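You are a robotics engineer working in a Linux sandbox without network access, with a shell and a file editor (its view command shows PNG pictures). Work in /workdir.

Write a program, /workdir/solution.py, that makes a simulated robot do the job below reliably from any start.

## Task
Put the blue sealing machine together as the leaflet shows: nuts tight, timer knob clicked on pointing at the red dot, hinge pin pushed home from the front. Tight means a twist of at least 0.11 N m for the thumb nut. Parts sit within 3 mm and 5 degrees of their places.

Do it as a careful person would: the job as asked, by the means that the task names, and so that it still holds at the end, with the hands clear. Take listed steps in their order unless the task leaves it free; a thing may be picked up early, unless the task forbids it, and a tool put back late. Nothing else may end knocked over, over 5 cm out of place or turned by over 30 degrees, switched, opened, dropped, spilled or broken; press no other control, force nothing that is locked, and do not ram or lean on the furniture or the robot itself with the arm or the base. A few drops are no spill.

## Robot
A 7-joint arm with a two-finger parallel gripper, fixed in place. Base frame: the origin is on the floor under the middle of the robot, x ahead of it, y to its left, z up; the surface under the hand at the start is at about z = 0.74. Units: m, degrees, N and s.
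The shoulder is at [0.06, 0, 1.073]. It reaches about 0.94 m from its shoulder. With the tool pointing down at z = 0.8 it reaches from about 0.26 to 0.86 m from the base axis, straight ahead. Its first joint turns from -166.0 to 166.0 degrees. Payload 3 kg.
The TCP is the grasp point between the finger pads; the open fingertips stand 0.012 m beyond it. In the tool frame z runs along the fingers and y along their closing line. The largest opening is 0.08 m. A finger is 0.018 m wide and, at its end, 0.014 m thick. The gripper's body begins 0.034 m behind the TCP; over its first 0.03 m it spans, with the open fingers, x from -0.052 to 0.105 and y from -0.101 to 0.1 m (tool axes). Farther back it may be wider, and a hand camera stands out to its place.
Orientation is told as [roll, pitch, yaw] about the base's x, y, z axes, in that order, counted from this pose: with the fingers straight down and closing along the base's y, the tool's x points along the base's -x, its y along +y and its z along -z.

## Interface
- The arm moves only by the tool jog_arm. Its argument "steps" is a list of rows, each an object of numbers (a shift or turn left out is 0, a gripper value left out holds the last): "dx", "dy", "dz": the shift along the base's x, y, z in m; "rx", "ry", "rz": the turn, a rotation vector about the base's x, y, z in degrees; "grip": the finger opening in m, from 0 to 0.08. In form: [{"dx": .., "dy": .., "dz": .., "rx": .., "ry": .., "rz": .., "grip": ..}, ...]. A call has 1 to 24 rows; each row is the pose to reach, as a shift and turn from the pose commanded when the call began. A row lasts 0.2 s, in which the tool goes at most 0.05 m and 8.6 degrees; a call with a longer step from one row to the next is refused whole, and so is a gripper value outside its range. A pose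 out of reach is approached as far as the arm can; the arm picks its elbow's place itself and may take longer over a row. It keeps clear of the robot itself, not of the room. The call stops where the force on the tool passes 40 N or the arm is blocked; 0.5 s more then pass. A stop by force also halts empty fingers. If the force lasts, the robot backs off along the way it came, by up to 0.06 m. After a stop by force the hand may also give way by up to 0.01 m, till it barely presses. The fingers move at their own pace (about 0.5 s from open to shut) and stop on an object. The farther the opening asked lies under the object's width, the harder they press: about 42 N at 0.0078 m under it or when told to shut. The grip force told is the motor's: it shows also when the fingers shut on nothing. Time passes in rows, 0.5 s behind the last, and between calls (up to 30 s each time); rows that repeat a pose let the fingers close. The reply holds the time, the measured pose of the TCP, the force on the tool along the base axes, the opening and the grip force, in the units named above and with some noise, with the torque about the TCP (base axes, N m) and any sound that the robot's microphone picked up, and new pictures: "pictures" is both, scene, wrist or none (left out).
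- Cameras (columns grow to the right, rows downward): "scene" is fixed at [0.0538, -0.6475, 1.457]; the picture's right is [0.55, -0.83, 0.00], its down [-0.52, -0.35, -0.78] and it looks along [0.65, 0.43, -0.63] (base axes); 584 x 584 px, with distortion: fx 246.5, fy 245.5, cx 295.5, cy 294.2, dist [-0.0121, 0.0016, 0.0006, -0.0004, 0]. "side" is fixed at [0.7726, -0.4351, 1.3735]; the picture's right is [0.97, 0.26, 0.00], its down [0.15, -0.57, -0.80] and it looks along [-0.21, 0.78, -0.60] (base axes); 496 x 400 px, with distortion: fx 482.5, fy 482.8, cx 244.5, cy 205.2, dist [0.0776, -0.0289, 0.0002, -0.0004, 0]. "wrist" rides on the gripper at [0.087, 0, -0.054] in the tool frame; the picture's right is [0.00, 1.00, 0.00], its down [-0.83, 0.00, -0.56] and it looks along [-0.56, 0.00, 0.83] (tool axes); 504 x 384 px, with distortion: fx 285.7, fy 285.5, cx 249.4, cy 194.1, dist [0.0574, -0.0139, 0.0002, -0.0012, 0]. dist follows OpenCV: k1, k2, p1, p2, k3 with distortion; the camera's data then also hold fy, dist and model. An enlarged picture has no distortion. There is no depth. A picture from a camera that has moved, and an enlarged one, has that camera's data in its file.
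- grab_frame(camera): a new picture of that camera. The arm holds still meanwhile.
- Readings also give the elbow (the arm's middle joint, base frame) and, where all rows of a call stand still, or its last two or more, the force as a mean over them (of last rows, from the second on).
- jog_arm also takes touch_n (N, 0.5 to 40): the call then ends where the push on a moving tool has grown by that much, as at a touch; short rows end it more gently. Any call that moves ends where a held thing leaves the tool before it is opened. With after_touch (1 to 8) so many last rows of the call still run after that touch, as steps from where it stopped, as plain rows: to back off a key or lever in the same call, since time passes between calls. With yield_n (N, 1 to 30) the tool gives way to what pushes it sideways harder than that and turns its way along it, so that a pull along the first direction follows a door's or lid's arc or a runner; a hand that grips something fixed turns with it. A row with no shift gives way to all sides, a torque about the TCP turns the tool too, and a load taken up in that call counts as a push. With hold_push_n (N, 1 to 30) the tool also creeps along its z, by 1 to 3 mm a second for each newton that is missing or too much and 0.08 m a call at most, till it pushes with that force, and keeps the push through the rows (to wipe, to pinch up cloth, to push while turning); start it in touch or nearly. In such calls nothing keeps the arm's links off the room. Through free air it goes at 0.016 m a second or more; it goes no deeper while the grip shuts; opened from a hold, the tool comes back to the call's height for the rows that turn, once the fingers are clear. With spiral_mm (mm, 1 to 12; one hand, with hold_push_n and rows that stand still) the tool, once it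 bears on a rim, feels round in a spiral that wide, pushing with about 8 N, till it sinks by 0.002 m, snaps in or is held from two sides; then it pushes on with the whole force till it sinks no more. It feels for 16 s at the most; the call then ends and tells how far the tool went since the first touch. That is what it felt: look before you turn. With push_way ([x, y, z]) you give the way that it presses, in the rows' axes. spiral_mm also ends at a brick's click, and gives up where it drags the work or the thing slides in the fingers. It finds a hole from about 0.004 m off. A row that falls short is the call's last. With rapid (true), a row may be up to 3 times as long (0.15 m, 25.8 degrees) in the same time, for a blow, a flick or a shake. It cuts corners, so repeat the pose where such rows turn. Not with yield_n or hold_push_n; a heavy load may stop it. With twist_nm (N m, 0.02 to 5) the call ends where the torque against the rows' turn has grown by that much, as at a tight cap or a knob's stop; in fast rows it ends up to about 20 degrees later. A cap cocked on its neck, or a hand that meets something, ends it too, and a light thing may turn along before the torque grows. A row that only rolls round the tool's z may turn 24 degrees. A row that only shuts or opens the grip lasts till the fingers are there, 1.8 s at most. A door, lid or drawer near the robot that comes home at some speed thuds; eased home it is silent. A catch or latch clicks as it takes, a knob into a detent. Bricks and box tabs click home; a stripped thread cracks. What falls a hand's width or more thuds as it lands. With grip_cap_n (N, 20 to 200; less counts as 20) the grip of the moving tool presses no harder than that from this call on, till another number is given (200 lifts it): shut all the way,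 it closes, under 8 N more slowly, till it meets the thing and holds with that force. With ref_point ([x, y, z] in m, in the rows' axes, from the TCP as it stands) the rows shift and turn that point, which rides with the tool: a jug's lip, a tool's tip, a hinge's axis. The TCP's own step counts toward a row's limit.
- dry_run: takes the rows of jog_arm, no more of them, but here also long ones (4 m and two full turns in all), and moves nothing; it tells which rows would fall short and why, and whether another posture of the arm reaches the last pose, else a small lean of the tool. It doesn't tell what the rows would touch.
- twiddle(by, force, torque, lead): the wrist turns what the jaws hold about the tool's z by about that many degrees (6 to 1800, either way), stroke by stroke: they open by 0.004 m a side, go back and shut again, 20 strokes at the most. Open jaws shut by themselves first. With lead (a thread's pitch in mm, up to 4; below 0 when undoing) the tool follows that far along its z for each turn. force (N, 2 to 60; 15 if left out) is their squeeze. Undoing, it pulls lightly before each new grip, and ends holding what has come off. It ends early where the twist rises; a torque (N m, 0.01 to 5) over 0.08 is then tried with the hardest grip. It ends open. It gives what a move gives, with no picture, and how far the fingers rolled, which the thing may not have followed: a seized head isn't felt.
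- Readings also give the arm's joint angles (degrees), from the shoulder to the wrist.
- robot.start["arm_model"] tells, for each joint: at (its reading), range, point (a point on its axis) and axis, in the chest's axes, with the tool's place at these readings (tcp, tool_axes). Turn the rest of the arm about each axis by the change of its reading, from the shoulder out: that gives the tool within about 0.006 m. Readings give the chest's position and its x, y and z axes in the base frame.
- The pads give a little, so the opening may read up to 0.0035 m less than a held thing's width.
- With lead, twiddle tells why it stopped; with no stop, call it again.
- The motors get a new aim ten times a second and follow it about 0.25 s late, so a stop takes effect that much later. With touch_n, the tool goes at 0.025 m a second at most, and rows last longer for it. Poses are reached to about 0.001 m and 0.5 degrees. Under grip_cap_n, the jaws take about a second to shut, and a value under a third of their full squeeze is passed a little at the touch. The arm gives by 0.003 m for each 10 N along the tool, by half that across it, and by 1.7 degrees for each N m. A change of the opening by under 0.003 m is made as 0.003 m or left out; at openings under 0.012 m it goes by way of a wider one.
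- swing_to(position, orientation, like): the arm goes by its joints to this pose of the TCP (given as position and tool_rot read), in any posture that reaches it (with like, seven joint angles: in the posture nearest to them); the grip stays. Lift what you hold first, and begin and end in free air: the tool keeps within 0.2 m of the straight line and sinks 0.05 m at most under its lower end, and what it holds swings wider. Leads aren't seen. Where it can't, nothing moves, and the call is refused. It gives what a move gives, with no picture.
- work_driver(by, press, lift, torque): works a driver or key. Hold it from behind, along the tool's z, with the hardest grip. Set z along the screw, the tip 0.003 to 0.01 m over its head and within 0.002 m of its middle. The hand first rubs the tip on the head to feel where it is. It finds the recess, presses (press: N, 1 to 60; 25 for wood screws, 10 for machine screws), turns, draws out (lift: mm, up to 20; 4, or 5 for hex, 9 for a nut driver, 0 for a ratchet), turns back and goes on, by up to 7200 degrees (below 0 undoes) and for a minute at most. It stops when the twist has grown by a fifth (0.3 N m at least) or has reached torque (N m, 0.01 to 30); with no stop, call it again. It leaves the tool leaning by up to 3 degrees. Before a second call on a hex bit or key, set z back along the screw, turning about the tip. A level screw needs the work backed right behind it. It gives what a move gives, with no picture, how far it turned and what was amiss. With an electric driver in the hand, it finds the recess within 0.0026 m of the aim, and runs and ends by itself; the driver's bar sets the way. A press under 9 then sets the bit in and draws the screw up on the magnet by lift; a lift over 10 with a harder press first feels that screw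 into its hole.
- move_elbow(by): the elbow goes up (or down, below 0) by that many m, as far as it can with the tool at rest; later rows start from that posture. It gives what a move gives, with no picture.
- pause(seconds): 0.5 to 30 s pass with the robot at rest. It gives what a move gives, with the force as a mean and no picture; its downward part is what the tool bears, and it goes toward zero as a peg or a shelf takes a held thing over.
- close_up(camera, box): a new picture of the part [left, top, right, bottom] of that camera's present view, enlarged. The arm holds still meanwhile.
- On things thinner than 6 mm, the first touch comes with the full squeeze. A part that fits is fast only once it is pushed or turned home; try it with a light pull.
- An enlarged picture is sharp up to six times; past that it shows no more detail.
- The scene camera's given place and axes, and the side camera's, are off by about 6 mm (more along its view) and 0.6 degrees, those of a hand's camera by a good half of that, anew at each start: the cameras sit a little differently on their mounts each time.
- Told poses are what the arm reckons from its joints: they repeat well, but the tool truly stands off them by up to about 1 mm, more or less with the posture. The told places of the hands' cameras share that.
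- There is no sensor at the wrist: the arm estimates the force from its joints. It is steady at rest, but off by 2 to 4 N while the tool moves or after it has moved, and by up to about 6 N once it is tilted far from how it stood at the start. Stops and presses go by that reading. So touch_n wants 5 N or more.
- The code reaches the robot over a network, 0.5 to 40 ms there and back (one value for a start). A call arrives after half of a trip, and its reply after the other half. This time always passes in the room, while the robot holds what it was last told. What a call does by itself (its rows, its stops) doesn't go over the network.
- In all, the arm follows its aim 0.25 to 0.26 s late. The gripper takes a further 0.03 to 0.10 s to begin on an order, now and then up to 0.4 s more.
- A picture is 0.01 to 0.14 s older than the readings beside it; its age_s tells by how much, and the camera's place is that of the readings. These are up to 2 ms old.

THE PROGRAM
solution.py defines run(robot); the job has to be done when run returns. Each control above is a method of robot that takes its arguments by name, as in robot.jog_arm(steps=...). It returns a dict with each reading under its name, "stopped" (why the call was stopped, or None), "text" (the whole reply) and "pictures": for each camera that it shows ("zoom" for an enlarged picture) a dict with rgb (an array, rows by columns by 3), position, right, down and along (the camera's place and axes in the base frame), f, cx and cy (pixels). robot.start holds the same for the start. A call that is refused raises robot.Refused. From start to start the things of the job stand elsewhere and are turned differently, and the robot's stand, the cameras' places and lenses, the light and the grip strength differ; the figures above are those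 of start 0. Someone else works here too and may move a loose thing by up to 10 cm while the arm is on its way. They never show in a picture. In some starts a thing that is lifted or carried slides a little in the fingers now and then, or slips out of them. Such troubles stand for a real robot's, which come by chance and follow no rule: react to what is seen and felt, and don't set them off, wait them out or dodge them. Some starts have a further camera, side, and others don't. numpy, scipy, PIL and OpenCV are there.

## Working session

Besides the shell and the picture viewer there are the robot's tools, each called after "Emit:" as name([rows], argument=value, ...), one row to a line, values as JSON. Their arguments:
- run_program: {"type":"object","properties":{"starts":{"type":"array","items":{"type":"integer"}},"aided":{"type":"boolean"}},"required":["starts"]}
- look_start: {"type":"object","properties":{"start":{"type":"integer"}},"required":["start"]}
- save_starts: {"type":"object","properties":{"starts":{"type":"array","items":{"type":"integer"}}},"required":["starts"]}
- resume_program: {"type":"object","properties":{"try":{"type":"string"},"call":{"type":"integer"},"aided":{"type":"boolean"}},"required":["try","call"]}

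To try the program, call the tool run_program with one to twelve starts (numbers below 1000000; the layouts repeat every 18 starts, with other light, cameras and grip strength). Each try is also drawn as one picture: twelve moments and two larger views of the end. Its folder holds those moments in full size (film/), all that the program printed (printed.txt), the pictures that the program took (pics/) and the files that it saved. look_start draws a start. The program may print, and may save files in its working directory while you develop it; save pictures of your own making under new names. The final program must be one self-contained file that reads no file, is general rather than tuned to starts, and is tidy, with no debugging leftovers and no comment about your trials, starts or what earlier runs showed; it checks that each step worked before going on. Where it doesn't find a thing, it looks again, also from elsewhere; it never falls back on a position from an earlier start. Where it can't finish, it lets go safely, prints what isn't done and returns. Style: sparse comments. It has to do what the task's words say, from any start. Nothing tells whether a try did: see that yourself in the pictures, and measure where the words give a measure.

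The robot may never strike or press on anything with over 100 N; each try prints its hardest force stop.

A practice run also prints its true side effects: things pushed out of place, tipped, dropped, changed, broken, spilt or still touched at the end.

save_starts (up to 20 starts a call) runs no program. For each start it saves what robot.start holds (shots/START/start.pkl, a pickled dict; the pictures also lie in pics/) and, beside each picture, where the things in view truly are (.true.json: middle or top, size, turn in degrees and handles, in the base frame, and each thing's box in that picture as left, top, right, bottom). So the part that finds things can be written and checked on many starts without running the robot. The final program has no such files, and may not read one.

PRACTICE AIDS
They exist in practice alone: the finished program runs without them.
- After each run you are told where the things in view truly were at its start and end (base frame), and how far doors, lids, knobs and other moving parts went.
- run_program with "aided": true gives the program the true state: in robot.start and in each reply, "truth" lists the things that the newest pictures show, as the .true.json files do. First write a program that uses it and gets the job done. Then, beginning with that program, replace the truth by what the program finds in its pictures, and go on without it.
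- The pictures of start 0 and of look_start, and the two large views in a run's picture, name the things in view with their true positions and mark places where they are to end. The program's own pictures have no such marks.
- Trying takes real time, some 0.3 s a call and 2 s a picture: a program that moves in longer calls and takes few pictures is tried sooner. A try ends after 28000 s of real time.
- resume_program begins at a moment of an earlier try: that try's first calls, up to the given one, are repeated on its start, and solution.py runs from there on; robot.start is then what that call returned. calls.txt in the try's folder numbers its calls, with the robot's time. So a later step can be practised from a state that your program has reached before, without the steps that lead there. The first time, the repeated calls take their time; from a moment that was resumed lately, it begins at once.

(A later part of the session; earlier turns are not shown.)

```bash
cd /workdir && cat src/b_parts.py src/c_view.py
```

```text
# ---------------------------------------------------------------- the parts

def along(x0, x1, ys, z, n):
    return np.array([(x, y, z) for x in np.linspace(x0, x1, n) for y in ys])


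def ring(radius, z, n=8):
    t = np.arange(n) * 2 * np.pi / n
    return np.c_[radius * np.cos(t), radius * np.sin(t), np.full(n, float(z))]


class Kind:
    """What a sort of thing looks like.

    seed is a colour, a point that shows it and a radius beyond which that colour mostly ends;
    probes are colours ("-" for any other) with points that show them; fold is the turn that
    changes nothing; grain is the search step in place and turn; lies are its resting poses, and
    rolls turn them into others that look much the same from above.
    """

    def __init__(self, name, shape, seed, probes, fold, grain, lies, rolls=()):
        self.name, self.shape, self.seed, self.probes = name, shape, seed, probes
        self.fold, self.grain, self.lies, self.rolls = fold, grain, lies, rolls
        self.forms = [self]
        self.middle = (shape.points.min(0) + shape.points.max(0)) / 2
        self.size = np.ptp(shape.points, axis=0).max()

    def rolled(self, T, angle):
        return T @ pose(*self.middle, roll=angle) @ pose(*-self.middle)


class Thing:
    def __init__(self, kind, T, merit=1.0):
        self.kind, self.pose, self.merit = kind, T, merit
        self.fitted = self.studied = False

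    @property
    def middle(self):
        return apply(self.pose, self.kind.middle)

    @property
    def body(self):
        return self.kind.shape, self.pose


BED, RAILS = 58.2, 12.0
STUDS = [(55, 25.5), (-55, -25.5), (-55, 25.5), (55, -25.5)]


def make_base():
    """Origin on the middle of the bed, x toward the knob, the front at -y."""
    s = Shape(4).block(-170.2, 129.8, -42.5, 42.5, -BED, -0.2, 4).outline(-170.2, 129.8, -42.5, 42.5, -0.2, 4)
    for k in (-1, 1):
        s.line((104 * k, -19.5, 0), (104 * k, 19.5, 0), step=2).line((-80, 37.7 * k, 0.35), (80, 37.7 * k, 0.35))
        s.rod((95 * k, 0, 1), 7, 2).circle((95 * k, 0, 13.9), 0.77, n=6)
        for j in (-1, 1):
            s.line((81 * k, 19.5 * j, 0), (104 * k, 19.5 * j, 0))
            s.line((80.25 * k, 20.4 * j, 0.35), (80.25 * k, 37.7 * j, 0.35), step=2)
        s.box(-161.8, -128.3, 14.7 * k, 20.55 * k, 0, 38.9, posts=True)
        s.circle((-145, 14.7 * k, 28), 3.7, 1, 12).circle((-145, 20.55 * k, 28), 3.7, 1, 12)
    for x, y in STUDS:
        s.rod((x, y, 2), 11, 2.52)
    s.box(-131.7, -128, -14.7, 14.7, 0, 17.25).box(-162.2, -154.8, -14.7, 14.7, 0, 17.25)
    s.circle((96.5, -29, 0), 2.2, n=14).rod((111, -29, 0), 6, 2.95).circle((111, -29, 10.3), 1.76, n=10)
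    probes = [("blue", along(-120, 118, (-25, 0, 25), 0, 2)), ("blue", along(-163, -95, (-30, 0, 30), 0, 4)),
              ("-blue", along(-74, 74, (-31, 0, 31), 0, 4)), ("dark", along(-72, 72, (-32, 32), 0, 2)),
              ("-blue", along(-150, 110, (-58, 58), 0, 5))]
    return Kind("base", s, ("dark", (0, -29, 0), None), probes, 360, (5, 3), [pose(z=BED)])


def strip(length, width, height, holes, bore):
    s = Shape(4).box(-length, length, -width, width, 0, height).outline(-length, length, -width, width, 0)
    return s.circle((holes, 0, height), bore).circle((-holes, 0, height), bore)


def make_bar():
    probes = [("pale", along(-86, 86, (0,), 5, 4)), ("pale", along(-100, 100, (-4.5, 4.5), 4, 9)),
              ("-pale", along(-90, 90, (-14, 14), 3, 6)), ("-pale", along(-111, 111, (0,), 3, 2))]
    return Kind("insulating bar", strip(103, 7, 5, 95, 2.6), ("pale", (0, 0, 5), 20), probes, 180, (3, 2),
                [pose()], (90,))


def make_wire():
    s = Shape(4).box(-103, -87.3, -5.9, 5.9, 0, 1.8).box(87.3, 103, -5.9, 5.9, 0, 1.8)
    s.box(-87.3, 87.3, -2.45, 2.45, 0, 1.2).circle((95, 0, 1.8), 2.7).circle((-95, 0, 1.8), 2.7)
    probes = [("grey", along(-89, 89, (0,), 1, 4)), ("grey", along(-80, 80, (0,), 1, 12)),
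              ("grey", along(-95, 95, (-4.2, 4.2), 1.5, 2)), ("-grey", along(-75, 75, (-6,), 1, 8)),
              ("-grey", along(-75, 75, (6,), 1, 8)), ("-grey", along(-109, 109, (0,), 1, 2))]
    return Kind("heating wire", s, ("grey", (0, 0, 1), 10), probes, 180, (2, 1), [pose()])


def make_cover():
    s = Shape(4).box(-80, 80, -9.15, 9.15, 0, 8.8)
    s.box(-80, 80, 9.15, 19.5, 0, 1.1).box(-80, 80, -19.5, -9.15, 0, 1.1)
    probes = [("tan", along(-72, 72, (0,), 8, 4)), ("tan", along(-75, 75, (-15, 0, 15), 2, 9)),
              ("-tan", along(-70, 70, (-26, 26), 1, 6)), ("-tan", along(-89, 89, (-12, 0, 12), 4, 2))]
    return Kind("wire cover", s, ("tan", (0, 0, 8), None), probes, 180, (4, 3), [pose()], (-20, 20))


def make_upturned_cover():
    s = Shape(4).box(-80, 80, -8, 8, 0, 1.1).block(-80, 80, 8, 9.15, 0, 8).block(-80, 80, -9.15, -8, 0, 8)
    s.box(-80, 80, 8, 19.5, 7.7, 8.8).box(-80, 80, -19.5, -8, 7.7, 8.8)
    probes = [("tan", along(-72, 72, (-14, 14), 8, 3)), ("tan", along(-75, 75, (-14, 14), 8, 9)),
              ("-tan", along(-70, 70, (-30, 30), 8, 6)), ("-tan", along(-91, 91, (-12, 0, 12), 6, 2))]
    return Kind("wire cover", s, ("tan", (0, 14, 8), None), probes, 180, (4, 3), [pose()], (-20, 20))


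def make_plate():
    probes = [("dark", along(-72, 72, (0,), 3, 4)), ("dark", along(-76, 76, (-8.5, 8.5), 3, 8)),
              ("-dark", along(-70, 70, (-18, 18), 2, 6)), ("-dark", along(-87, 87, (-6, 6), 2, 2))]
    return Kind("clamp plate", strip(80, 12, 3, 55, 3.2), ("dark", (0, 0, 3), 30), probes, 180, (3, 3),
                [pose()], (-28, 28))


def make_nut():
    s = Shape().rod((0, 0, 4), 11, 8.95).rod((0, 0, 0), 4, 6)
    s.circle((0, 0, 15), 8.95, n=36).circle((0, 0, 4), 8.95, n=36).circle((0, 0, 0), 6, n=24)
    s.circle((0, 0, 15), 2.8).circle((0, 0, 0), 2.8)
    probes = [("brass", ring(6.3, 14)), ("brass", ring(6, 6)), ("-brass", ring(16, 8))]
    return Kind("thumb nut", s, ("brass", (5.5, 0, 13), 22), probes, 0, (1.5, 15),
                [pose(), pose(z=15, roll=180), pose(z=8.7, pitch=90)], (180,))


def make_knob():
    """The pointer runs along -x."""
    s = Shape(1).rod((0, 0, 0), 15, 9.49).circle((0, 0, 17), 7.9, n=24)
    s.circle((0, 0, 15), 9.49, n=36).circle((0, 0, 0), 9.49, n=36).circle((0, 0, 0), 3.3)
    probes = [("black", ring(6.5, 12)), ("black", ring(6, 5)), ("-black", ring(17, 9))]
    return Kind("timer knob", s, ("black", (0, 0, 4), 22), probes, 0, (1.5, 15),
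                [pose(), pose(z=17, roll=180), pose(z=9.45, pitch=90)], (180,))


def lever_body():
    """Origin on the hinge axis, x toward the black grip."""
    s = Shape(4).box(-17, 17, -14, 14, -10.5, 10, posts=True).outline(-17, 17, -14, 14, -10.5)
    s.circle((0, -14, 0), 3.5, 1, 12).circle((0, 14, 0), 3.5, 1, 12).block(-10, 10, -10, 10, -20, -10)
    for x0, x1, y, z, r in (17, 235, 13.9, 10, 2.4), (235, 290, 14.4, 10.9, 3.4):
        s.block(x0, x1, -y, y, -z, z, r).outline(x0, x1, -y, y, z, r).outline(x0, x1, -y, y, 2 * r - z, r)
    return s


def make_lever():
    probes = [("blue", along(0, 220, (0,), 8, 4)), ("dark", along(243, 283, (-6, 6), 8, 3)),
              ("blue", along(-11, 228, (-9, 9), 8, 8)), ("-blue", along(0, 220, (-26, 26), 4, 6))]
    return Kind("pressing arm", lever_body(), ("blue", (136, 0, 8), 40), probes, 360, (4, 2), [pose(z=20)], (-33, 33))


def make_fallen_lever(roll):
    """On its side or back, where its foot and its rubber pad show; z is up as it lies."""
    s = lever_body().block(-11, 11, -14, 14, -19.5, -10.5).outline(-11, 11, -14, 14, -19.5)
    for y, z in (6, -15), (4.5, -19.3):
        s.block(68, 222, -y, y, z, -10).line((68, y, z), (222, y, z)).line((68, -y, z), (222, -y, z))
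    lying = pose(roll=roll)
    half, colour, top, flank = (10.3, "grey", 18, 11) if roll == 180 else (14.3, "blue", 13, 5)
    probes = [(colour, along(76, 214, (0,), top, 4)), ("dark", along(243, 283, (-5, 5), half, 3)),
              ("grey", apply(lying, along(76, 214, (3 * lying[2, 1],), -18, 10))),
              ("blue", along(-5, 228, (-flank, flank), half, 8)), ("-blue", along(20, 220, (-26, 26), 4, 6))]
    kind = Kind("pressing arm", s.turned(lying), (colour, (136, 0, top), 40), probes, 360, (3, 1), [pose(z=half)])
    kind.middle[1:] = 0
    return kind


def make_pin():
    """Origin under the head, x toward the tip."""
    s = Shape().button(-14, 0, 8, 1).rod((0, 0, 0), 37, 3, 0, 0.7).circle((46, 0, 0), 0.9, 0, 8)
    probes = [("red", along(-12, -3, (-5, 0, 5), 3, 3)), ("-red", along(-22, 8, (-14, 14), 0, 3))]
    return Kind("hinge pin", s, ("red", (-7.5, 0, 3), 20), probes, 360, (2, 12), [pose(z=8, pitch=7.5)])


def make_holder(with_pin):
    """The pin's block, in the frame of the pin."""
    s = Shape(2).box(1.3, 31.3, -16, 16, -24, 14.4, posts=True).box(-13.9, 46.3, -25, 25, -27, -24.2)
    s.outline(-13.9, 46.3, -25, 25, -27)
    if with_pin:
        s.button(-14, 0, 8, 1).rod((31, 0, 0), 6, 3, 0)
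    probes = [("red", along(-12, -6, (-3, 0, 3), 7.3, 2)), ("-red", along(6, 26, (-11, 0, 11), 15, 3)),
              ("-grey", along(6, 26, (-11, 0, 11), 15, 3)), ("grey", along(-10, 42, (-21, 21), -24, 4))]
    return Kind("pin block", s, ("red", (-9, 0, 5), 20), probes, 360, (2, 8), [pose(z=27)])


def make_leaflet():
    """Origin on the middle of the lower edge, y pointing behind it."""
    top = np.array([0, 151, 265])
    s = Shape(8).line((-211, 0, 1), (211, 0, 1)).line(top - (211, 0, 0), top + (211, 0, 0))
    s.line((-211, 0, 1), top - (211, 0, 0)).line((211, 0, 1), top + (211, 0, 0))
    normals = np.vstack([np.eye(3), -np.eye(3), unit([0, -265, 151])])
    s.solids.append((normals, np.array([211, 190, 265, 211, 0, 0, 0.0])))

    def across(x, heights, n):
        return np.vstack([along(-x, x, (z * top[1] / top[2],), z, n) for z in heights])

    probes = [("pale", across(203, (15, 45, 70), 2)), ("-grey", across(226, (10, 40, 65), 2)),
              ("-pale", along(-200, 200, (-14,), 0, 2)),
              ("pale", across(200, (251,), 9)), ("pale", across(200, (105,), 9))]
    return Kind("leaflet", s, ("pale", (0, 143, 251), None), probes, 360, (8, 3), [pose()])


BASE, BAR, WIRE, COVER, PLATE = make_base(), make_bar(), make_wire(), make_cover(), make_plate()
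NUT, KNOB, LEVER, PIN = make_nut(), make_knob(), make_lever(), make_pin()
HOLDER, EMPTY_HOLDER, LEAFLET = make_holder(True), make_holder(False), make_leaflet()
UPTURNED = make_upturned_cover()
COVER.forms = UPTURNED.forms = [COVER, UPTURNED]
PAD_LEFT, PAD_RIGHT, PAD_UP = (make_fallen_lever(roll) for roll in (90, -90, 180))
LEVER.forms = PAD_LEFT.forms = PAD_RIGHT.forms = PAD_UP.forms = [LEVER, PAD_LEFT, PAD_RIGHT, PAD_UP]

# The loose parts, with their height above the table and their number.
STOCK = [(LEVER, 0, 1), (HOLDER, 0, 1), (PLATE, RAILS, 2), (BAR, RAILS, 1),
         (COVER, RAILS, 1), (WIRE, RAILS, 1), (NUT, 0, 4), (KNOB, 0, 1)]

# width between the pads; height of the fingertips on the part; how far above its seat it may be let go;
# holds as (cost, x on the part, yaw), of which those from MAKESHIFT up only serve to fetch a part nearer.
Grip = namedtuple("Grip", "width depth drop holds")
MAKESHIFT = 20
AROUND = [(0, 0, yaw) for yaw in range(0, 360, 15)]
ANYWHERE = [(MAKESHIFT + abs(x) / 10, x, yaw) for x in (-69, -60, -22, 0, 22, 60, 69) for yaw in (0, 180)]
END_IN_VIEW = [(0, -22, 0), (0, 22, 180)] + ANYWHERE
CENTRED = [(0, -6, 0), (0, 6, 180), (3, -22, 0), (3, 22, 180)] + ANYWHERE
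GRIPS = {
    BAR: Grip(14, -2.5, 6, END_IN_VIEW),
    WIRE: Grip(4.9, -3, 5.5, END_IN_VIEW),
    COVER: Grip(18.3, 2.2, 2, CENTRED),
    UPTURNED: Grip(39, 1, 0, [(MAKESHIFT, -69, 0), (MAKESHIFT, 69, 180)]),
    PLATE: Grip(24, -1.2, 11, CENTRED),
    NUT: Grip(17.6, 4, 5, AROUND),
    KNOB: Grip(18.9, 6, 1, [(0, 0, yaw) for yaw in np.arange(11.25, 360, 22.5)]),
    LEVER: Grip(27.8, -5, 1, [(0, 163, 180), (3, 97, 0)]
                + [(MAKESHIFT + abs(x - 137) / 8, x, yaw) for x in (100, 137, 175) for yaw in (0, 180)]),
    PAD_LEFT: Grip(20.8, 6.3, 0, [(MAKESHIFT, 137, 0), (MAKESHIFT, 137, 180)]),
    PAD_UP: Grip(12, 13.5, 0, [(MAKESHIFT, 137, 0), (MAKESHIFT, 137, 180)]),
    PIN: Grip(16, -6, 0, [(2, -11, 0), (0, -11, 180), (5, -13, 0), (3, -13, 180)]),
}
GRIPS[HOLDER], GRIPS[PAD_RIGHT] = GRIPS[PIN], GRIPS[PAD_LEFT]
PIN_TRAVEL = 51

# For the fallen pressing arm: how far the hand can tip it, and the y of the edges that it may roll over.
TRIPS = {PAD_LEFT: (35, [15.9]), PAD_RIGHT: (35, [-15.9]), PAD_UP: (37, [14.2, -14.2])}


# ---------------------------------------------------------------- pictures and edge fitting

class Camera:
    """What is learnt about a camera: the correction to its told pose, and how it shows the table."""

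    def __init__(self):
        self.mount, self.doubt, self.wood = np.zeros(6), 6.0, None


class View:
    def __init__(self, picture, camera, to_hand=None, opening=None):
        self.rgb = np.asarray(picture["rgb"])
        self.height, self.width = self.rgb.shape[:2]
        self.focal = np.array([picture["f"], picture.get("fy") or picture["f"]], float)
        self.centre = np.array([picture["cx"], picture["cy"]], float) - 0.5
        self.dist = np.zeros(5) if picture.get("dist") is None else np.array(picture["dist"], float)
        self.told = np.eye(4)
        axes = np.column_stack([picture["right"], picture["down"], picture["along"]])
        self.told[:3, :3] = Rotation.from_matrix(axes).as_matrix()
        self.told[:3, 3] = np.array(picture["position"]) * 1000
        self.camera, self.hand = camera, None if to_hand is None else self.told @ to_hand
        self.fingers = [] if to_hand is None else [(finger_shape(opening), self.hand)]
        self.tone = np.log(cv2.GaussianBlur(self.rgb.astype(np.float32), (0, 0), 0.7) + 20)

    @property
    def pose(self):
        return self.told @ nudge(self.camera.mount)

    @cached_property
    def colours(self):
        wood = wood_of([self]) if self.camera.wood is None else self.camera.wood
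        return colour_maps(self.rgb, wood, int(36 * self.focal[0] / max(self.told[2, 3] - TABLE - 20, 60)) | 1)

    @cached_property
    def clear(self):
        """Which pixels the fingers leave free."""
        rows, columns = np.mgrid[2:self.height:4, 2:self.width:4]
        rays = (np.c_[columns.ravel(), rows.ravel()] - self.centre) / self.focal
        points = apply(self.pose, 200 * np.c_[rays, np.ones(len(rays))])
        free = np.ones(len(points), np.uint8)
        for shape, T in self.fingers:
            free[shape.hides(T, self.pose[:3, 3], points, 2.0)] = 0
        return cv2.resize(free.reshape(rows.shape), (self.width, self.height), interpolation=cv2.INTER_NEAREST) > 0

    @cached_property
    def edges(self):
        """Thin edge strength for eight directions of the edge's normal."""
        dx, dy = (cv2.Sobel(self.tone, cv2.CV_32F, k, 1 - k, scale=1 / 8) for k in (1, 0))
        slopes = np.stack([np.linalg.norm(float(np.cos(t)) * dx + float(np.sin(t)) * dy, axis=2)
                           for t in np.arange(8) * np.pi / 8])
        slopes = np.maximum(slopes - np.roll(slopes, 4, axis=0), 0)
        return np.stack([(s / (cv2.dilate(s, np.ones((3, 3))) + 0.02)) ** 2 for s in slopes])

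    def project(self, points):
        local = apply(inv(self.pose), points)
        depth = np.maximum(local[..., 2], 1.0)
        x, y = (local[..., 0] / depth).clip(-2, 2), (local[..., 1] / depth).clip(-2, 2)
        k1, k2, p1, p2, k3 = self.dist
        r2 = np.minimum(x * x + y * y, 3.0)
        gain = 1 + r2 * (k1 + r2 * (k2 + r2 * k3))
        u = x * gain + 2 * p1 * x * y + p2 * (r2 + 2 * x * x)
        v = y * gain + p1 * (r2 + 2 * y * y) + 2 * p2 * x * y
        return np.stack([u, v], -1) * self.focal + self.centre

    def inside(self, pixels, border=3):
        return ((pixels >= border) & (pixels <= [self.width - 1 - border, self.height - 1 - border])).all(-1)

    def read(self, image, pixels):
        pixels = np.asarray(pixels, np.float32)
        grid = pixels.reshape(len(pixels), -1, 2)
        values = cv2.remap(image, grid, None, cv2.INTER_LINEAR, borderMode=cv2.BORDER_REPLICATE)
        return values.reshape(pixels.shape[:-1] + image.shape[2:])

    def shows(self, points, others=(), margin=1.0):
        eye = self.pose[:3, 3]
        seen = self.inside(self.project(points))
        for shape, T in self.fingers + list(others):
            seen[seen] = ~shape.hides(T, eye, points[seen], margin)
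        return seen

    def edges_of(self, shape, T, others=()):
        """Visible samples in the shape's frame, with their pixels, normals and pixels per mm."""
        eye = self.pose[:3, 3]
        sight = shape.points - apply(inv(T), eye)
        aside = np.cross(shape.tangents, unit(sight))
        local = shape.points + unit(aside) * shape.radii[:, None]
        points = apply(T, local)
        seen = self.shows(points, others) & (np.linalg.norm(aside, axis=1) > 0.2)
        seen[seen] = ~shape.hides(T, eye, points[seen], -0.12)
        pixels = self.project(points[seen])
        along = unit(self.project(apply(T, local[seen] + 0.1 * shape.tangents[seen])) - pixels)
        scale = self.focal[0] / np.linalg.norm(sight[seen], axis=1)
        return local[seen], pixels, along[:, ::-1] * [1, -1], scale

    def match(self, shape, T, reach, others=()):
        """For each visible sample, the likeliest picture edge within `reach` mm."""
        local, pixels, normals, scale = self.edges_of(shape, T, others)
        if not len(local):
            return local, pixels, normals, scale, scale
        span = np.clip(reach * scale, 2.0, 40.0)
        steps = np.arange(-np.ceil(span.max()) - 1.5, np.ceil(span.max()) + 2, 0.5)
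        line = pixels[:, None] + steps[:, None] * normals[:, None]
        aside = normals[:, None, ::-1] * [1, -1]
        profile = sum(self.read(self.tone, line + k * aside) for k in (-1.3, 0, 1.3)) / 3
        light = np.exp(profile)
        slope = np.linalg.norm(light[:, 2:] - light[:, :-2], axis=2)
        contrast = np.linalg.norm(profile[:, 3:-1] - profile[:, 1:-3], axis=2)
        left, mid, right = slope[:, :-2], slope[:, 1:-1], slope[:, 2:]
        offsets = steps[2:-2] + 0.25 * (right - left) / np.maximum(2 * mid - left - right, 1e-6)
        peak = (mid > left) & (mid >= right) & (np.abs(steps[2:-2]) <= span[:, None])
        merit = peak * contrast / (contrast + 0.15) * np.exp(-(steps[2:-2] / span[:, None]) ** 2)
        best = np.arange(len(local)), merit.argmax(1)
        weight = peak[best] * np.clip((contrast[best] - 0.025) / 0.06, 0, 1)
        return local, pixels + (offsets[best] * peak[best])[:, None] * normals, normals, scale, weight


def adjust(sights, sigma, reaches, start=None):
    """Robust least squares over edge matches.

    sights(x) lists (view, shape, pose, others) for parameters x; sigma is the prior on each parameter.
    Returns x, the share of visible samples that lie on an edge (for the worse of the first two
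    parameters) and their number.
    """
    sigma = np.asarray(sigma, float)
    x = np.zeros(len(sigma)) if start is None else start

    def misses(x):
        return np.concatenate([((view.project(apply(T, m[0])) - m[1]) * m[2]).sum(1)
                               for (view, _, T, _), m in zip(sights(x), matches)])

    for reach in reaches:
        matches = [view.match(shape, T, reach, others) for view, shape, T, others in sights(x)]
        scale, weight = (np.concatenate([m[k] for m in matches]) for k in (3, 4))
        if len(weight) < 8:
            return x, 0.0, 0
        origin, base = x.copy(), misses(x)
        J = np.column_stack([(misses(x + 0.01 * e) - base) / 0.01 for e in np.eye(len(x))])
        for shrink in (1.0, 0.7, 0.5, 0.35, 0.25):
            miss = base + J @ (x - origin)
            w = weight / (1 + (miss / np.maximum(0.5, 0.6 * shrink * reach * scale)) ** 2) ** 2 / 4
            x = x - np.linalg.solve(J.T * w @ J + np.diag(sigma ** -2), J.T * w @ miss + x / sigma ** 2)
    good = (np.abs(misses(x)) < np.maximum(0.9, 0.35 * scale)) & (weight > 0.3)
    bearing = (J[:, :2] / scale[:, None]) ** 2 + 0.02
    return x, float((good @ bearing / bearing.sum(0)).min()), int(good.sum())
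```

```bash
cd /workdir && cat src/g_handle.py
```

```text
# ---------------------------------------------------------------- keeping sight of things

def toppled(thing):
    return abs(roll_of(thing.pose)) > 9 if thing.kind.fold else tilt_of(thing.pose) > 30


class Watcher(Bench):
    """Keeps the record of things true to what the camera shows."""

    def __init__(self, robot):
        super().__init__(robot)
        self.last_seen = {}

    def loose(self, kind):
        return [thing for thing in self.things if thing.kind in kind.forms and not thing.fitted]

    def lose(self, thing, near):
        self.things.remove(thing)
        self.held, self.last_seen[thing.kind.name] = None, near

    def views_of(self, *points, size=50):
        view = self.arm.look()
        return [view] + [self.arm.zoom(view, point, size) for point in points if view.inside(view.project(point), -15)]

    def refit_base(self, views, doubt=1.5):
        base = self.base
        pivot = pose(*self.arm.hand[:2, 3], base.pose[2, 3], yaw_of(base.pose))
        T, share = locate(views, BASE, base.pose, [doubt, doubt, 1, 0.15, 0.15, doubt / 3], self.bodies(base), pivot)
        if share > 0.45:
            self.move_base(T)
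        return share > 0.45

    def move_base(self, T):
        change = T @ inv(self.base.pose)
        for thing in self.things:
            if thing.fitted or thing is self.base:
                thing.pose = change @ thing.pose

    def recover_base(self):
        for height, twist in ((150, 0), (230, 40), (230, -40), (180, 100)):
            self.travel(self.viewpoint(self.base.middle, height, self.arm.bearing(self.base.middle) + twist))
            view = self.arm.look()
            if self.refit_base([view], 5):
                return
            found = detect(view, BASE, [pose(z=self.table + BED)], self.base.middle, 160)
            if found and found[0].merit > 0.3:
                return self.move_base(found[0].pose)
        raise Trouble("the base is nowhere to be seen")

    def close_view(self, thing, view):
        return self.arm.zoom(view, thing.middle, 70 + thing.kind.size) if thing.kind.size < 80 else view

    def look_at(self, thing, yaw):
        self.travel(self.viewpoint(thing.middle, 110 + max(0.0, thing.kind.size - 170) * 0.6, yaw), grip=80)
        view = self.arm.look()
        self.note_bare_table(view)
        return self.close_view(thing, view)

    def confirm(self, thing, yaw):
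        """Checks from above that a thing still lies as noted. Returns the view that shows it."""
        kind = thing.kind
        if apply(inv(self.viewpoint(thing.middle, 110, yaw)), thing.middle)[0] < -25:
            yaw = self.arm.bearing(thing.middle)
        view = self.look_at(thing, yaw)
        lies = [pose(z=thing.pose[2, 3]) @ rotation_of(thing.pose)] if tilt_of(thing.pose) < 3 else []
        found = detect(view, kind, lies, thing.middle, 22, self.bodies(thing), 2)
        for form in TRIPS if kind is LEVER else ():
            found += detect(view, form, [raised(form.lies[0], self.table)], thing.middle, 28, self.bodies(thing), 1)
        self.refit([view], thing, [2, 2, 0.7, 0.3, 0.3, 1])
        best = max([thing] + found, key=lambda guess: guess.merit)
        note('confirm',kind.name,thing.pose,thing.merit,*[x for f in found for x in (f.pose,f.merit)])
        thing.kind, thing.pose = best.kind, best.pose
        if best.merit < (0.35 if thing.studied else 0.45):
            self.lose(thing, thing.middle)
            return None
        for other in self.things:
            beside = other is not thing and gap(other.pose, thing.pose)[0] < 60
            if beside and other.kind.fold == 180 and not other.fitted:
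                T, share = locate([view], other.kind, other.pose, [1.5, 1.5, 0.7, 0.3, 0.3, 0.5], self.bodies(other))
                other.pose = T if share > 0.45 else other.pose
        return view

    def study(self, thing):
        """Looks at a stray thing from two sides to learn how it lies. Returns it, if it is truly there."""
        kind, bearing, views, guesses = thing.kind, self.arm.bearing(thing.middle), [], []
        level = apply(thing.pose, kind.shape.points)[:, 2].min()
        level = self.table if level < self.table + 7 or kind in (*LEVER.forms, HOLDER) else level
        for twist in (-35, 55):
            views.append(self.look_at(thing, bearing + twist))
            for form in kind.forms:
                for lie in form.lies:
                    guesses += detect(views[-1], form, [raised(lie, level)], thing.middle, 28, self.bodies(), 3)[:1]
            thing = max(guesses, key=lambda guess: guess.merit, default=None)
            if thing is None or thing.merit < 0.15:
                return None
        thing = max(guesses, key=lambda guess: (bool(guess.kind.rolls), guess.merit))
        rolled = [Thing(thing.kind, thing.kind.rolled(thing.pose, roll)) for roll in thing.kind.rolls]
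        for guess in guesses + rolled:
            self.refit(views, guess, [2, 2, 3, 8, 2, 0.7] if kind.size > 80 else [2, 2, 3, 1.5, 1.5, 4])
        thing = max(guesses + rolled, key=lambda guess: guess.merit - 0.08 * (guess in rolled))
        note('study',kind.name,thing.pose,[round(float(g.merit),2) for g in guesses+rolled])
        thing.pose, thing.studied = squared(kind, thing.pose), True
        if not toppled(thing):
            thing.pose = thing.kind.rolled(thing.pose, -roll_of(thing.pose))
        return thing if thing.merit > 0.45 else None

    def outlooks(self, near):
        """Views of ever more of the table, beginning round a point."""
        arm, base = self.arm, self.base
        places = [(near, 170, 0), (near, 270, 0), (near, 200, 100), (near, 200, 175), (near, 200, -80)]
        places = [] if near is None else places
        places += [(apply(base.pose, [x, 0, -BED]) + 70 * unit(base.middle - arm.shoulder), 210, twist)
                   for x, twist in ((90, 175), (90, 90), (-110, 175), (-110, -80))]
        for point, height, twist in places:
            self.travel(self.viewpoint([*point[:2], self.table], height, arm.bearing(point) + twist), grip=80)
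            yield arm.look()
        for (pitch, radius), turn in product(((10, 620), (20, 420)), (-45, -20, 5, 30, 50)):
            yield self.lookout(arm.bearing(base.middle) + turn, pitch, radius)

    def search(self, kind, near):
        """Finds a thing of this kind that isn't where it was, or hasn't been seen yet."""
        levels = (0,) if kind is HOLDER else (0, BED + 2) if kind.size < 80 else (0, RAILS, BED + 2)
        lies = [(form, raised(lie, self.table + level)) for form in kind.forms for level in levels for lie in form.lies]
        refuted = []
        for view in self.outlooks(near):
            eye = view.pose
            ahead = eye[:3, 3] + eye[:3, 2] * (self.table - eye[2, 3]) / eye[2, 2]
            found = [thing for form, lie in lies
                     for thing in detect(view, form, [lie], ahead, eye[2, 3] - self.table, self.bodies(), 4)
                     if thing.merit > (0.38 if kind.size < 80 else 0.25) and self.plausible(thing, refuted)]
            for candidate in distinct(found)[:2]:
                note('candidate',kind.name,candidate.pose,candidate.merit)
                thing = self.study(candidate)
                if thing and self.plausible(thing):
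                    return self.things.append(thing)
                refuted.append(candidate)

    def plausible(self, thing, refuted=()):
        x, y, z = apply(inv(self.base.pose), thing.middle)
        on_base = -172 < x < 132 and abs(y) < 44
        known = self.all_of(thing.kind) + list(refuted)
        return (on_base == (z > -5) and np.hypot(x, y) < 650
                and all(np.linalg.norm(thing.middle - other.middle) > 12 for other in known))

    def take_stock(self):
        """Looks for what the survey has missed, so that the hand can keep clear of it."""
        on_rails = [thing.middle for kind, level, _ in STOCK if level for thing in self.loose(kind)]
        for kind, level, number in STOCK:
            if len(self.loose(kind)) < number:
                self.search(kind, np.median(on_rails, axis=0) if level and on_rails else None)

    def choose(self, kind):
        if kind.name in self.last_seen or not self.loose(kind):
            self.search(kind, self.last_seen.pop(kind.name, None))
        if not self.loose(kind):
            raise Missing(f"no {kind.name} is to be seen")
        return min(self.loose(kind), key=lambda thing: (not thing.studied, self.radius(thing.pose)))


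# ---------------------------------------------------------------- taking and setting down

LEANS = ([(0, 0)] + [(sign * pitch, 0) for pitch in (6, 12, 17, 22, 27) for sign in (-1, 1)]
         + list(product((-27, -22, -15, 0, 15, 22, 27), (-14, -7, 7, 14))))
TIPPINGS = [pose(pitch=pitch) for pitch in range(-24, 44)] + [pose(roll=roll) for roll in range(-46, 47)]


def tipping_for(in_hand):
    """The lean of the hand, close above the table, that brings what it holds nearest to upright."""
    return max(TIPPINGS, key=lambda T: T[2, :3] @ in_hand[:3, 2])


def gape(thing, aside=0):
    return round(GRIPS[thing.kind].width + (16 if toppled(thing) and thing.kind.fold else 7) + 2 * abs(aside))


def cheapest(options):
    return min(options, key=lambda option: option[0], default=(np.inf, None))


class Handler(Watcher):
    """Takes parts in a hold that suits their seat, and watches them in the fingers."""

    def __init__(self, robot):
        super().__init__(robot)
        self.misses = []  # hand poses at which a grasp has failed

    def holds(self, thing):
        """Hand poses in the part's frame, with their costs."""
        kind, grip = thing.kind, GRIPS[thing.kind]
        for (cost, x, yaw), (pitch, roll) in product(grip.holds, LEANS):
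            if kind.size > 80:
                corner = 9.6 * abs(np.sin(np.radians(pitch))) * (1.0 if kind is COVER else 0.4)
                depth = grip.depth + corner - grip.width / 2 * abs(np.tan(np.radians(roll)))
                hold = pose(x, 0, depth, yaw, pitch, roll) @ pose(z=TIP)
                yield cost + abs(pitch) / 2 + (MAKESHIFT + abs(roll) if roll else 0), hold
                continue
            if not roll or kind is HOLDER:
                hold = pose(roll=1.3 * roll) @ pose(x, 0, grip.depth + 6, yaw, pitch) @ pose(z=TIP - 6)
                yield cost + abs(pitch) / 2 + abs(roll) / 4, hold
            if not kind.fold:
                hold = pose(x, 0, 16.5, yaw + 5, pitch, 0.75 * roll) @ pose(z=TIP - 6)
                yield MAKESHIFT + abs(pitch) / 2 + abs(roll), hold

    def righting_holds(self, thing):
        """Holds on a toppled part: the nearer to upright the hand can then tip it, the better."""
        if thing.kind.fold:
            spine = pose(*thing.middle) @ rotation_of(thing.pose) @ pose(roll=-roll_of(thing.pose))
            hands = [(abs(x) / 4, spine @ pose(x, 0, 0, yaw, pitch, roll) @ pose(z=TIP - 12)) for x, yaw, pitch, roll
                     in product((0, -22, 22, -60, 60), (0, 180), (0, -15, 15), (0, -9, 9, -18, 18))]
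        else:
            yaws = heading(thing.pose[:3, 2]) + np.arange(0, 360, 180 if tilt_of(thing.pose) < 150 else 20)
            hands = [(0, pose(*thing.middle, yaw, pitch) @ pose(z=TIP - 6))
                     for yaw in yaws for pitch in (-24, -12, 0, 15, 30, 43)]
        for cost, hand in hands:
            in_hand = inv(hand) @ thing.pose
            tipped = tipping_for(in_hand)
            strain = (tilt_of(hand) ** 2 + tilt_of(tipped) ** 2) / 300
            yield MAKESHIFT + cost + tilt_of(tipped @ in_hand) + strain, inv(in_hand)

    def unhindered(self, thing, hold):
        """The hold, raised until the fingertips clear what the part lies on."""
        width, T = GRIPS[thing.kind].width, thing.pose @ hold
        limit = 14 if thing is self.held or toppled(thing) and thing.kind.fold else 5
        tips = skin(-9.6, 9.6, width / 2, width / 2 + 18, -TIP, 2 - TIP, 4, 0)
        overlap = -self.room(T, np.vstack([tips, tips * [1, -1, 1, 1]]), [thing]) - 0.1
        return inv(thing.pose) @ raised(T, np.clip(overlap, 0, limit))

    def awkwardness(self, T):
        if not self.within_reach(T):
            return np.inf
        return abs(self.arm.twist(T) - 30) / 60 + max(0.0, 25 - self.arm.slack(T)) / 6

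    def tightness(self, T, thing, aside=0):
        """A cost for the lack of room round the hand, infinite where it doesn't fit."""
        cloud = np.vstack([hand_skin(gape(thing, k)) for k in {0, aside / 2, aside}])
        body, but = cloud[:, 3] > 3, [] if thing.kind is HOLDER else [thing]
        room = self.room(T, cloud[body], but)
        if room < -3 or self.room(raised(T, 0.8), cloud[~body], but) < 0:
            return np.inf
        return max(0.0, 8 - room) / 3 + 6 * max(0.0, -room)

    def fits(self, T, thing):
        return self.within_reach(T) and self.tightness(T, thing) < np.inf

    def effort(self, thing, place, hold, aside=0):
        """The cost of holding a part at a place, and for the pin also at the other end of its travel."""
        total, leeway = 0.0, 3 if thing is self.held else 0
        for back in (leeway, PIN_TRAVEL) if thing.kind in (PIN, HOLDER) else (0,):
            T = place @ pose(-back, aside) @ hold
            total += self.awkwardness(T)
            total += self.tightness(T, thing, aside) if total < np.inf else 0
        return total

    def best_seat(self, thing, hold, seats):
        hold = inv(squared(PIN, inv(hold))) if thing.kind is HOLDER else hold
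        places = [(self.base.pose @ raised(seat, GRIPS[thing.kind].drop), seat) for seat in seats]
        bounds = [self.awkwardness(place @ hold) + tilt_of(seat) for place, seat in places]
        best = np.inf, None
        for k in np.argsort(bounds):
            if bounds[k] < best[0]:
                place, seat = places[k]
                best = cheapest([best, (self.effort(thing, place, hold) + tilt_of(seat), seat)])
        return best

    def misses_at(self, T):
        return sum(np.linalg.norm(T[:3, 3] - M[:3, 3]) < 32 and abs(T[:3, 1] @ M[:3, 1]) > 0.9 for M in self.misses)

    def plan(self, thing, seats=()):
        """The best hold for taking a part to one of its seats or, without seats, for lifting it at all.

        Where room is short the hand stands aside, and the closing fingers sweep the part over.
        """
        holds = [(cost + 30 * self.misses_at(thing.pose @ hold), hold) for cost, hold
                 in (self.righting_holds if toppled(thing) else self.holds)(thing) if cost < MAKESHIFT or not seats]
        options = [(cost + abs(aside) / 3, hold, aside) for cost, hold in holds
                   for aside in ((0, -12, 12, -24, 24) if thing.kind.fold == 180 else (0,))]
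        bounds = [cost + self.awkwardness(thing.pose @ pose(y=aside) @ hold) for cost, hold, aside in options]
        best = 45 if seats else np.inf, None
        for k in np.argsort(bounds):
            if bounds[k] < best[0]:
                cost, hold, aside = options[k]
                hold = self.unhindered(thing, hold)
                cost += self.effort(thing, thing.pose, hold, aside)
                cost += self.best_seat(thing, hold, seats)[0] if seats and cost < best[0] else 0
                best = cheapest([best, (cost, (hold, aside))])
        return best[1]

    def take(self, thing, view, hold, aside):
        arm, kind, width = self.arm, thing.kind, GRIPS[thing.kind].width
        self.travel(raised(thing.pose @ pose(y=aside) @ hold, 38), grip=gape(thing, aside))
        views = self.views_of(apply(thing.pose @ hold, [0, 0, -8]), size=60) + [view]
        sigma = [1.5, 1.5, 1.2, 0.5, 0.5, 1.0 if kind.fold or toppled(thing) else 0.01]
        T, share = locate(views, kind, thing.pose, sigma, self.bodies(thing))
        if locate(views[:-1], kind, T, np.full(6, 0.3), self.bodies(thing))[1] < (0.25 if share > 0.35 else 0.6):
            self.lose(thing, thing.middle)
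            raise Trouble(f"the {kind.name} doesn't show as it should")
        T = T if kind.fold else untwisted(T, thing.pose) if toppled(thing) else T
        thing.pose = T
        target = T @ pose(y=aside) @ self.unhindered(thing, hold)
        grounded = apply(target, self.cloud()[:, :3])[:, 2].min() < self.table + 1
        self.misses.append(target)
        arm.move(raised(target, 20), speed=100)
        if arm.move(raised(target, -4 * grounded), speed=8 if grounded else 20, touch=7, free=False) or grounded:
            if gap(arm.hand, target)[0] > 5:
                raise Trouble(f"the fingers met something beside the {kind.name}")
            arm.move(raised(arm.goal, arm.hand[2, 3] - arm.goal[2, 3] + (0.25 if kind is WIRE else 0.6)), free=False)
        arm.grip(0)
        note('take',kind.name,'hold',hold,aside,'err',inv(target)@arm.hand,arm.opening,arm.reply['finger_force'],'slack',arm.slack(target))
        square = abs(arm.opening + 0.9 - width) < 2.4
        if not (square or toppled(thing) and arm.opening > 2):
            raise Trouble(f"the fingers didn't close on the {kind.name}")
        self.misses.pop()
        self.held, self.in_hand = thing, inv(arm.hand) @ thing.pose
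        if square and kind in (LEVER, COVER) and abs(roll_of(self.in_hand)) < 35:
            self.in_hand = kind.rolled(self.in_hand, -roll_of(self.in_hand))
        self.in_hand[1, 3] -= apply(self.in_hand, kind.middle)[1]
        if kind is HOLDER:
            self.held, thing.kind = Thing(PIN, thing.pose), EMPTY_HOLDER
            self.things.append(self.held)
            self.in_hand = squared(PIN, self.in_hand)
            arm.move(pose(*-PIN_TRAVEL * thing.pose[:3, 0]) @ arm.goal, speed=30, free=False)
            note('drawn',arm.force)

    def still_held(self):
        return self.held is not None and self.arm.opening > 0.4 * GRIPS[self.held.kind].width

    def held_views(self, *marks):
        points = apply(self.in_hand, [(-7, 0, 0), (22, 0, 0)]) if self.held.kind is PIN else [(-8, 0, -8)]
        return self.views_of(*marks, *apply(self.arm.hand, points))

    def refit_held(self, views):
        """Measures how the part sits in the fingers. Returns how far it has slid."""
        thing, hand = self.held, views[0].hand
        if not self.still_held():
            raise Trouble(f"the {thing.kind.name} has left the fingers")
        spin, fits = 0.5 if thing.kind.fold else 0.01, []
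        for sigma in ([0.8, 0.4, 0.6, 1, 1, spin], [4, 0.6, 3, 3, 7, 2 * spin], [9, 1, 5, 5, 16, 4 * spin]):
            fits.append(locate(views, thing.kind, hand @ self.in_hand, sigma, self.bodies(thing), hand @ pose(z=-6)))
            if fits[-1][1] > 0.7:
                break
        T, share = fits[np.argmax([share - 0.1 * k for k, (_, share) in enumerate(fits)])]
        if share < 0.3:
            raise Trouble(f"the {thing.kind.name} can't be made out in the fingers")
        before, self.in_hand = self.in_hand, inv(hand) @ T
        return np.linalg.norm(apply(before - self.in_hand, thing.kind.shape.points), axis=1).max()

    def release(self, rise=45):
        thing = self.held
        thing.pose, self.held = self.arm.hand @ self.in_hand, None
        self.arm.grip(self.arm.opening + 8)
        if rise:
            self.arm.move(raised(self.arm.goal, rise), speed=90, dwell=1)
        return thing

    def free_places(self, length, width, away_from=(0, 0)):
        """Level poses amid so much bare table, within easy reach, the nearest first."""
        cells = self.cells[::5, ::5].reshape(-1, 2)
        radius = np.linalg.norm(cells - self.arm.shoulder[:2], axis=1)
        apart = np.linalg.norm(cells - away_from[:2], axis=1) > 130 + length / 2
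        cells = cells[(radius > 400) & (radius < 700) & apart & self.is_bare(cells)]
        patch = skin(-length / 2, length / 2, -width / 2, width / 2, 3, 3, 8, 0)[::2]
        for cell in sorted(cells, key=lambda c: np.linalg.norm(c - self.arm.hand[:2, 3])):
            for turn in (0, 180, 45, -135, -45, 135, 90, -90):
                T = pose(*cell, self.table, self.arm.bearing(cell) + turn)
                if self.is_bare(apply(T, patch[:, :3])).all() and self.room(T, patch) > 2:
                    yield T

    def putting_poses(self, seats, away_from):
        """Hand poses that set the held part on bare table as near upright as can be, each with
        whether it could then be taken as is wanted."""
        thing, kind, hold = self.held, self.held.kind, inv(self.in_hand)
        tipped, cloud = tipping_for(self.in_hand), hand_skin(gape(thing))
        lean = tipped @ self.in_hand
        lowest = min(apply(lean, kind.shape.points)[:, 2].min(),
                     (apply(tipped, cloud[:, :3])[:, 2] - cloud[:, 3]).min())
        leans = [kind.lies[0]] if kind is PIN or tilt_of(lean) < (16 if kind.fold else 8) else []
        leans.append(raised(lean, 0.4 - lowest))
        roomy = self.free_places(240, 220) if tilt_of(lean) > 30 and kind.size < 80 else ()
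        places = chain(islice(roomy, 100), self.free_places(max(kind.size + 16, 76), 76, away_from))
        for lean, place in product(leans, islice(places, 600)):
            thing.pose = place @ pose(*-apply(lean, kind.middle)[:2]) @ lean
            target = thing.pose @ self.unhindered(thing, hold)
            if self.within_reach(target, 25) and self.tightness(target, thing) < np.inf:
                yield target, lean is leans[0] and (tilt_of(lean) > 8 or self.plan(thing, seats) is not None)

    def set_down(self, seats=(), away_from=(0, 0)):
        arm, thing, chosen = self.arm, self.held, None
        for target, handy in islice(self.putting_poses(seats, away_from), 40):
            chosen = target if handy or chosen is None else chosen
            if handy:
                break
        if chosen is None:
            raise Trouble(f"there is no room to set the {thing.kind.name} down")
        note('set down',chosen,chosen@self.in_hand)
        self.travel(raised(chosen, 18))
        if arm.move(raised(chosen, 0.5), speed=15, touch=6, free=False):
            arm.move(raised(arm.goal, 0.5), free=False)
        self.release()
        if tilt_of(thing.pose) > 8:
            self.lose(thing, thing.middle)
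        else:
            thing.pose = pose(*thing.pose[:2, 3], self.table, yaw_of(thing.pose)) @ thing.kind.lies[0]
            thing.studied = True

    def make_room(self, thing):
        """Shoves a part out of a tight spot, or moves away a loose part that hems it in."""
        way = self.shove_for(thing)
        if way:
            return self.shove(thing, *way)
        others = [other for other in self.things if other.kind in GRIPS and other.kind is not HOLDER
                  and not other.fitted and other is not thing]
        others.sort(key=lambda other: np.linalg.norm(other.middle - thing.middle) - other.kind.size / 3)
        everything, gone = self.things, []
        for other in others[:5]:
            gone.append(other)
            self.things = [staying for staying in everything if staying not in gone]
            freed, self.things = self.plan(thing) or self.shove_for(thing, *gone), everything
            view = freed and self.confirm(other, self.arm.bearing(other.middle))
            way = view and self.plan(other)
            if way:
                vacancy = copy(other)
                self.take(other, view, *way)
                self.set_down(away_from=thing.middle)
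                self.look_at(vacancy, self.arm.bearing(vacancy.middle))
                return
        self.lose(thing, thing.middle)
        raise Trouble(f"the {thing.kind.name} can't be taken as it lies")

    def shove_for(self, thing, *gone):
        """A hand pose with the fingertips behind a long part, and a shift that brings it where it can be taken."""
        place, points = thing.pose, apply(thing.pose, thing.kind.shape.points)
        cloud, yaw = np.c_[points, np.zeros(len(points))], heading(place[:3, 0])
        vacated = np.vstack([points] + [apply(other.pose, other.kind.shape.points) for other in gone])[:, :2]
        for length, turn in product((50, 90, 130, 180) if thing.kind.size > 80 else (), (90, -90, 0, 180)):
            way = pose(yaw=yaw + turn)[:3, 0]
            behind = ((thing.middle - points) @ way).max() + (13 if turn % 180 else gape(thing) / 2 + 18)
            (x, y, _), shift = thing.middle - behind * way, length * way
            swept = np.vstack([points + shift / 2, points + shift])[:, :2]
            if (self.is_bare(swept) | (cdist(swept, vacated).min(1) < 22)).mean() < 0.93:
                continue
            if min(self.room(pose(*shift * s), cloud, [thing]) for s in (0.25, 0.5, 0.75, 1)) < -3:
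                continue
            starts = [pose(x, y, self.table + 0.3 + abs(pitch) / 6, yaw + side, pitch) @ pose(z=TIP)
                      for pitch in (0, 12, -12, 20, -20) for side in (90, -90)]
            starts = [T for T in starts if not self.misses_at(T)
                      and all(self.fits(pose(*shift * s) @ T, thing) for s in (0, 0.3, 0.6, 1))]
            thing.pose = pose(*shift) @ place
            freed, thing.pose = starts and self.plan(thing), place
            if freed:
                return starts[0], shift

    def shove(self, thing, start, shift):
        arm = self.arm
        self.misses.append(start)
        self.lose(thing, thing.middle + shift)
        self.travel(raised(start, 20), grip=gape(thing))
        arm.move(raised(start, -4), speed=8, touch=7, free=False)
        if gap(arm.hand, start)[0] < 3:
            skimming = raised(arm.goal, arm.hand[2, 3] - arm.goal[2, 3] + 0.5)
            arm.move(skimming, free=False)
            self.slide(pose(*shift) @ skimming)
        note('shove',start,shift,arm.hand,arm.force)

    def slide(self, target):
        """Goes gently toward a pose, until it is reached or a touch repeats at the same place."""
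        for _ in range(5):
            before = self.arm.hand
            if not self.arm.move(target, speed=10, touch=6, free=False) or gap(before, self.arm.hand)[0] < 0.8:
                break
            note('touch',self.arm.hand,self.arm.force)

    def turn_over(self):
        """Swings the upturned cover, held by one end, past the vertical, and lays it down over its other end."""
        arm, thing = self.arm, self.held
        arc = [pose(-75, 0, 2 + 14 * s, pitch=80 * s - 80) @ pose(149, pitch=180 - 140 * s)
               for s in np.linspace(0, 1, 13)]
        for place in self.free_places(210, 80):
            way = [place @ T for T in [pose(-50, 0, 200), raised(arc[0], 50)] + arc]
            clear = (self.within_reach(T, 25) and self.tightness(T, thing) < 3 for T in way)
            if abs(arm.twist(place)) < 100 and all(clear):
                note('turn over',place)
                self.travel(way[0])
                arm.move(*way[1:3], speed=60, free=False)
                arm.grip(GRIPS[UPTURNED].width - 4)
                with suppress(Trouble):
                    arm.move(*way[3:], speed=50, free=False)
                arm.grip(60)
                return self.lose(thing, place[:3, 3])
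        raise Trouble(f"there is no room to turn the {thing.kind.name} over")

    def roll_over(self):
        """Tips the fallen pressing arm onto one edge and drags it along the table, so that it trips over that edge."""
        arm, thing = self.arm, self.held
        tip, edges = TRIPS[thing.kind]
        for place, edge in product(islice(self.free_places(330, 90), 300), edges):
            side, hold = np.sign(edge), pose(0, -edge) @ thing.kind.lies[0] @ inv(self.in_hand)
            onward = side * place[:3, 1]
            way = [place @ pose(-137, -20 * side, height, roll=-side * angle) @ hold
                   for angle, height in ((0, 30), (tip, 7), (tip, -2))]
            swept = way[:2] + [pose(*length * onward) @ way[1] for length in (25, 50, 70)]
            if all(self.within_reach(T, 25) and self.fits(T, thing) for T in swept):
                note('roll over',place,edge,self.in_hand)
                self.travel(way[0])
                arm.move(way[1], speed=40, free=False)
                arm.move(way[2], speed=6, touch=6, free=False)
                note('down',inv(way[2])@arm.hand,arm.force)
                shifts = [8 * k * onward - [0, 0, dip] for k, dip in enumerate((0, 0, 0.3, 1, 2, 2), 1)]
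                arm.loosen(shifts, [0, 0] + [arm.opening + more for more in (4, 8, 12, 16)])
                self.lose(thing, place[:3, 3])
                arm.move(pose(*3 * onward) @ arm.goal @ pose(z=30), speed=30, free=False)
                return
        raise Trouble(f"there is no room to roll the {thing.kind.name} over")

    def fetch(self, kind, seats):
        """Ends with a part of this kind in the fingers, and returns the seat that suits the hold."""
        for _ in range(9):
            if self.held and self.held.kind is kind and tilt_of(self.in_hand) < 32:
                cost, seat = self.best_seat(self.held, inv(self.in_hand), seats)
                if cost < np.inf:
                    return seat
            if self.held:
                self.set_down(seats)
            thing = self.choose(HOLDER if kind is PIN and not self.all_of(EMPTY_HOLDER) else kind)
            direct = self.plan(thing, seats)
            view = self.confirm(thing, yaw_of(thing.pose @ direct[0]) if direct else self.arm.bearing(thing.middle))
            if view is None:
                continue
            direct = self.plan(thing, seats)
            way = direct or self.plan(thing)
            if not way:
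                self.make_room(thing)
                continue
            self.take(thing, view, *way)
            if thing.kind is UPTURNED:
                self.turn_over()
            elif thing.kind in TRIPS and tilt_of(self.in_hand) < 4:
                self.roll_over()
            elif not direct:
                self.set_down(seats)
        raise Trouble(f"no hold on the {kind.name} suits its seat")
```

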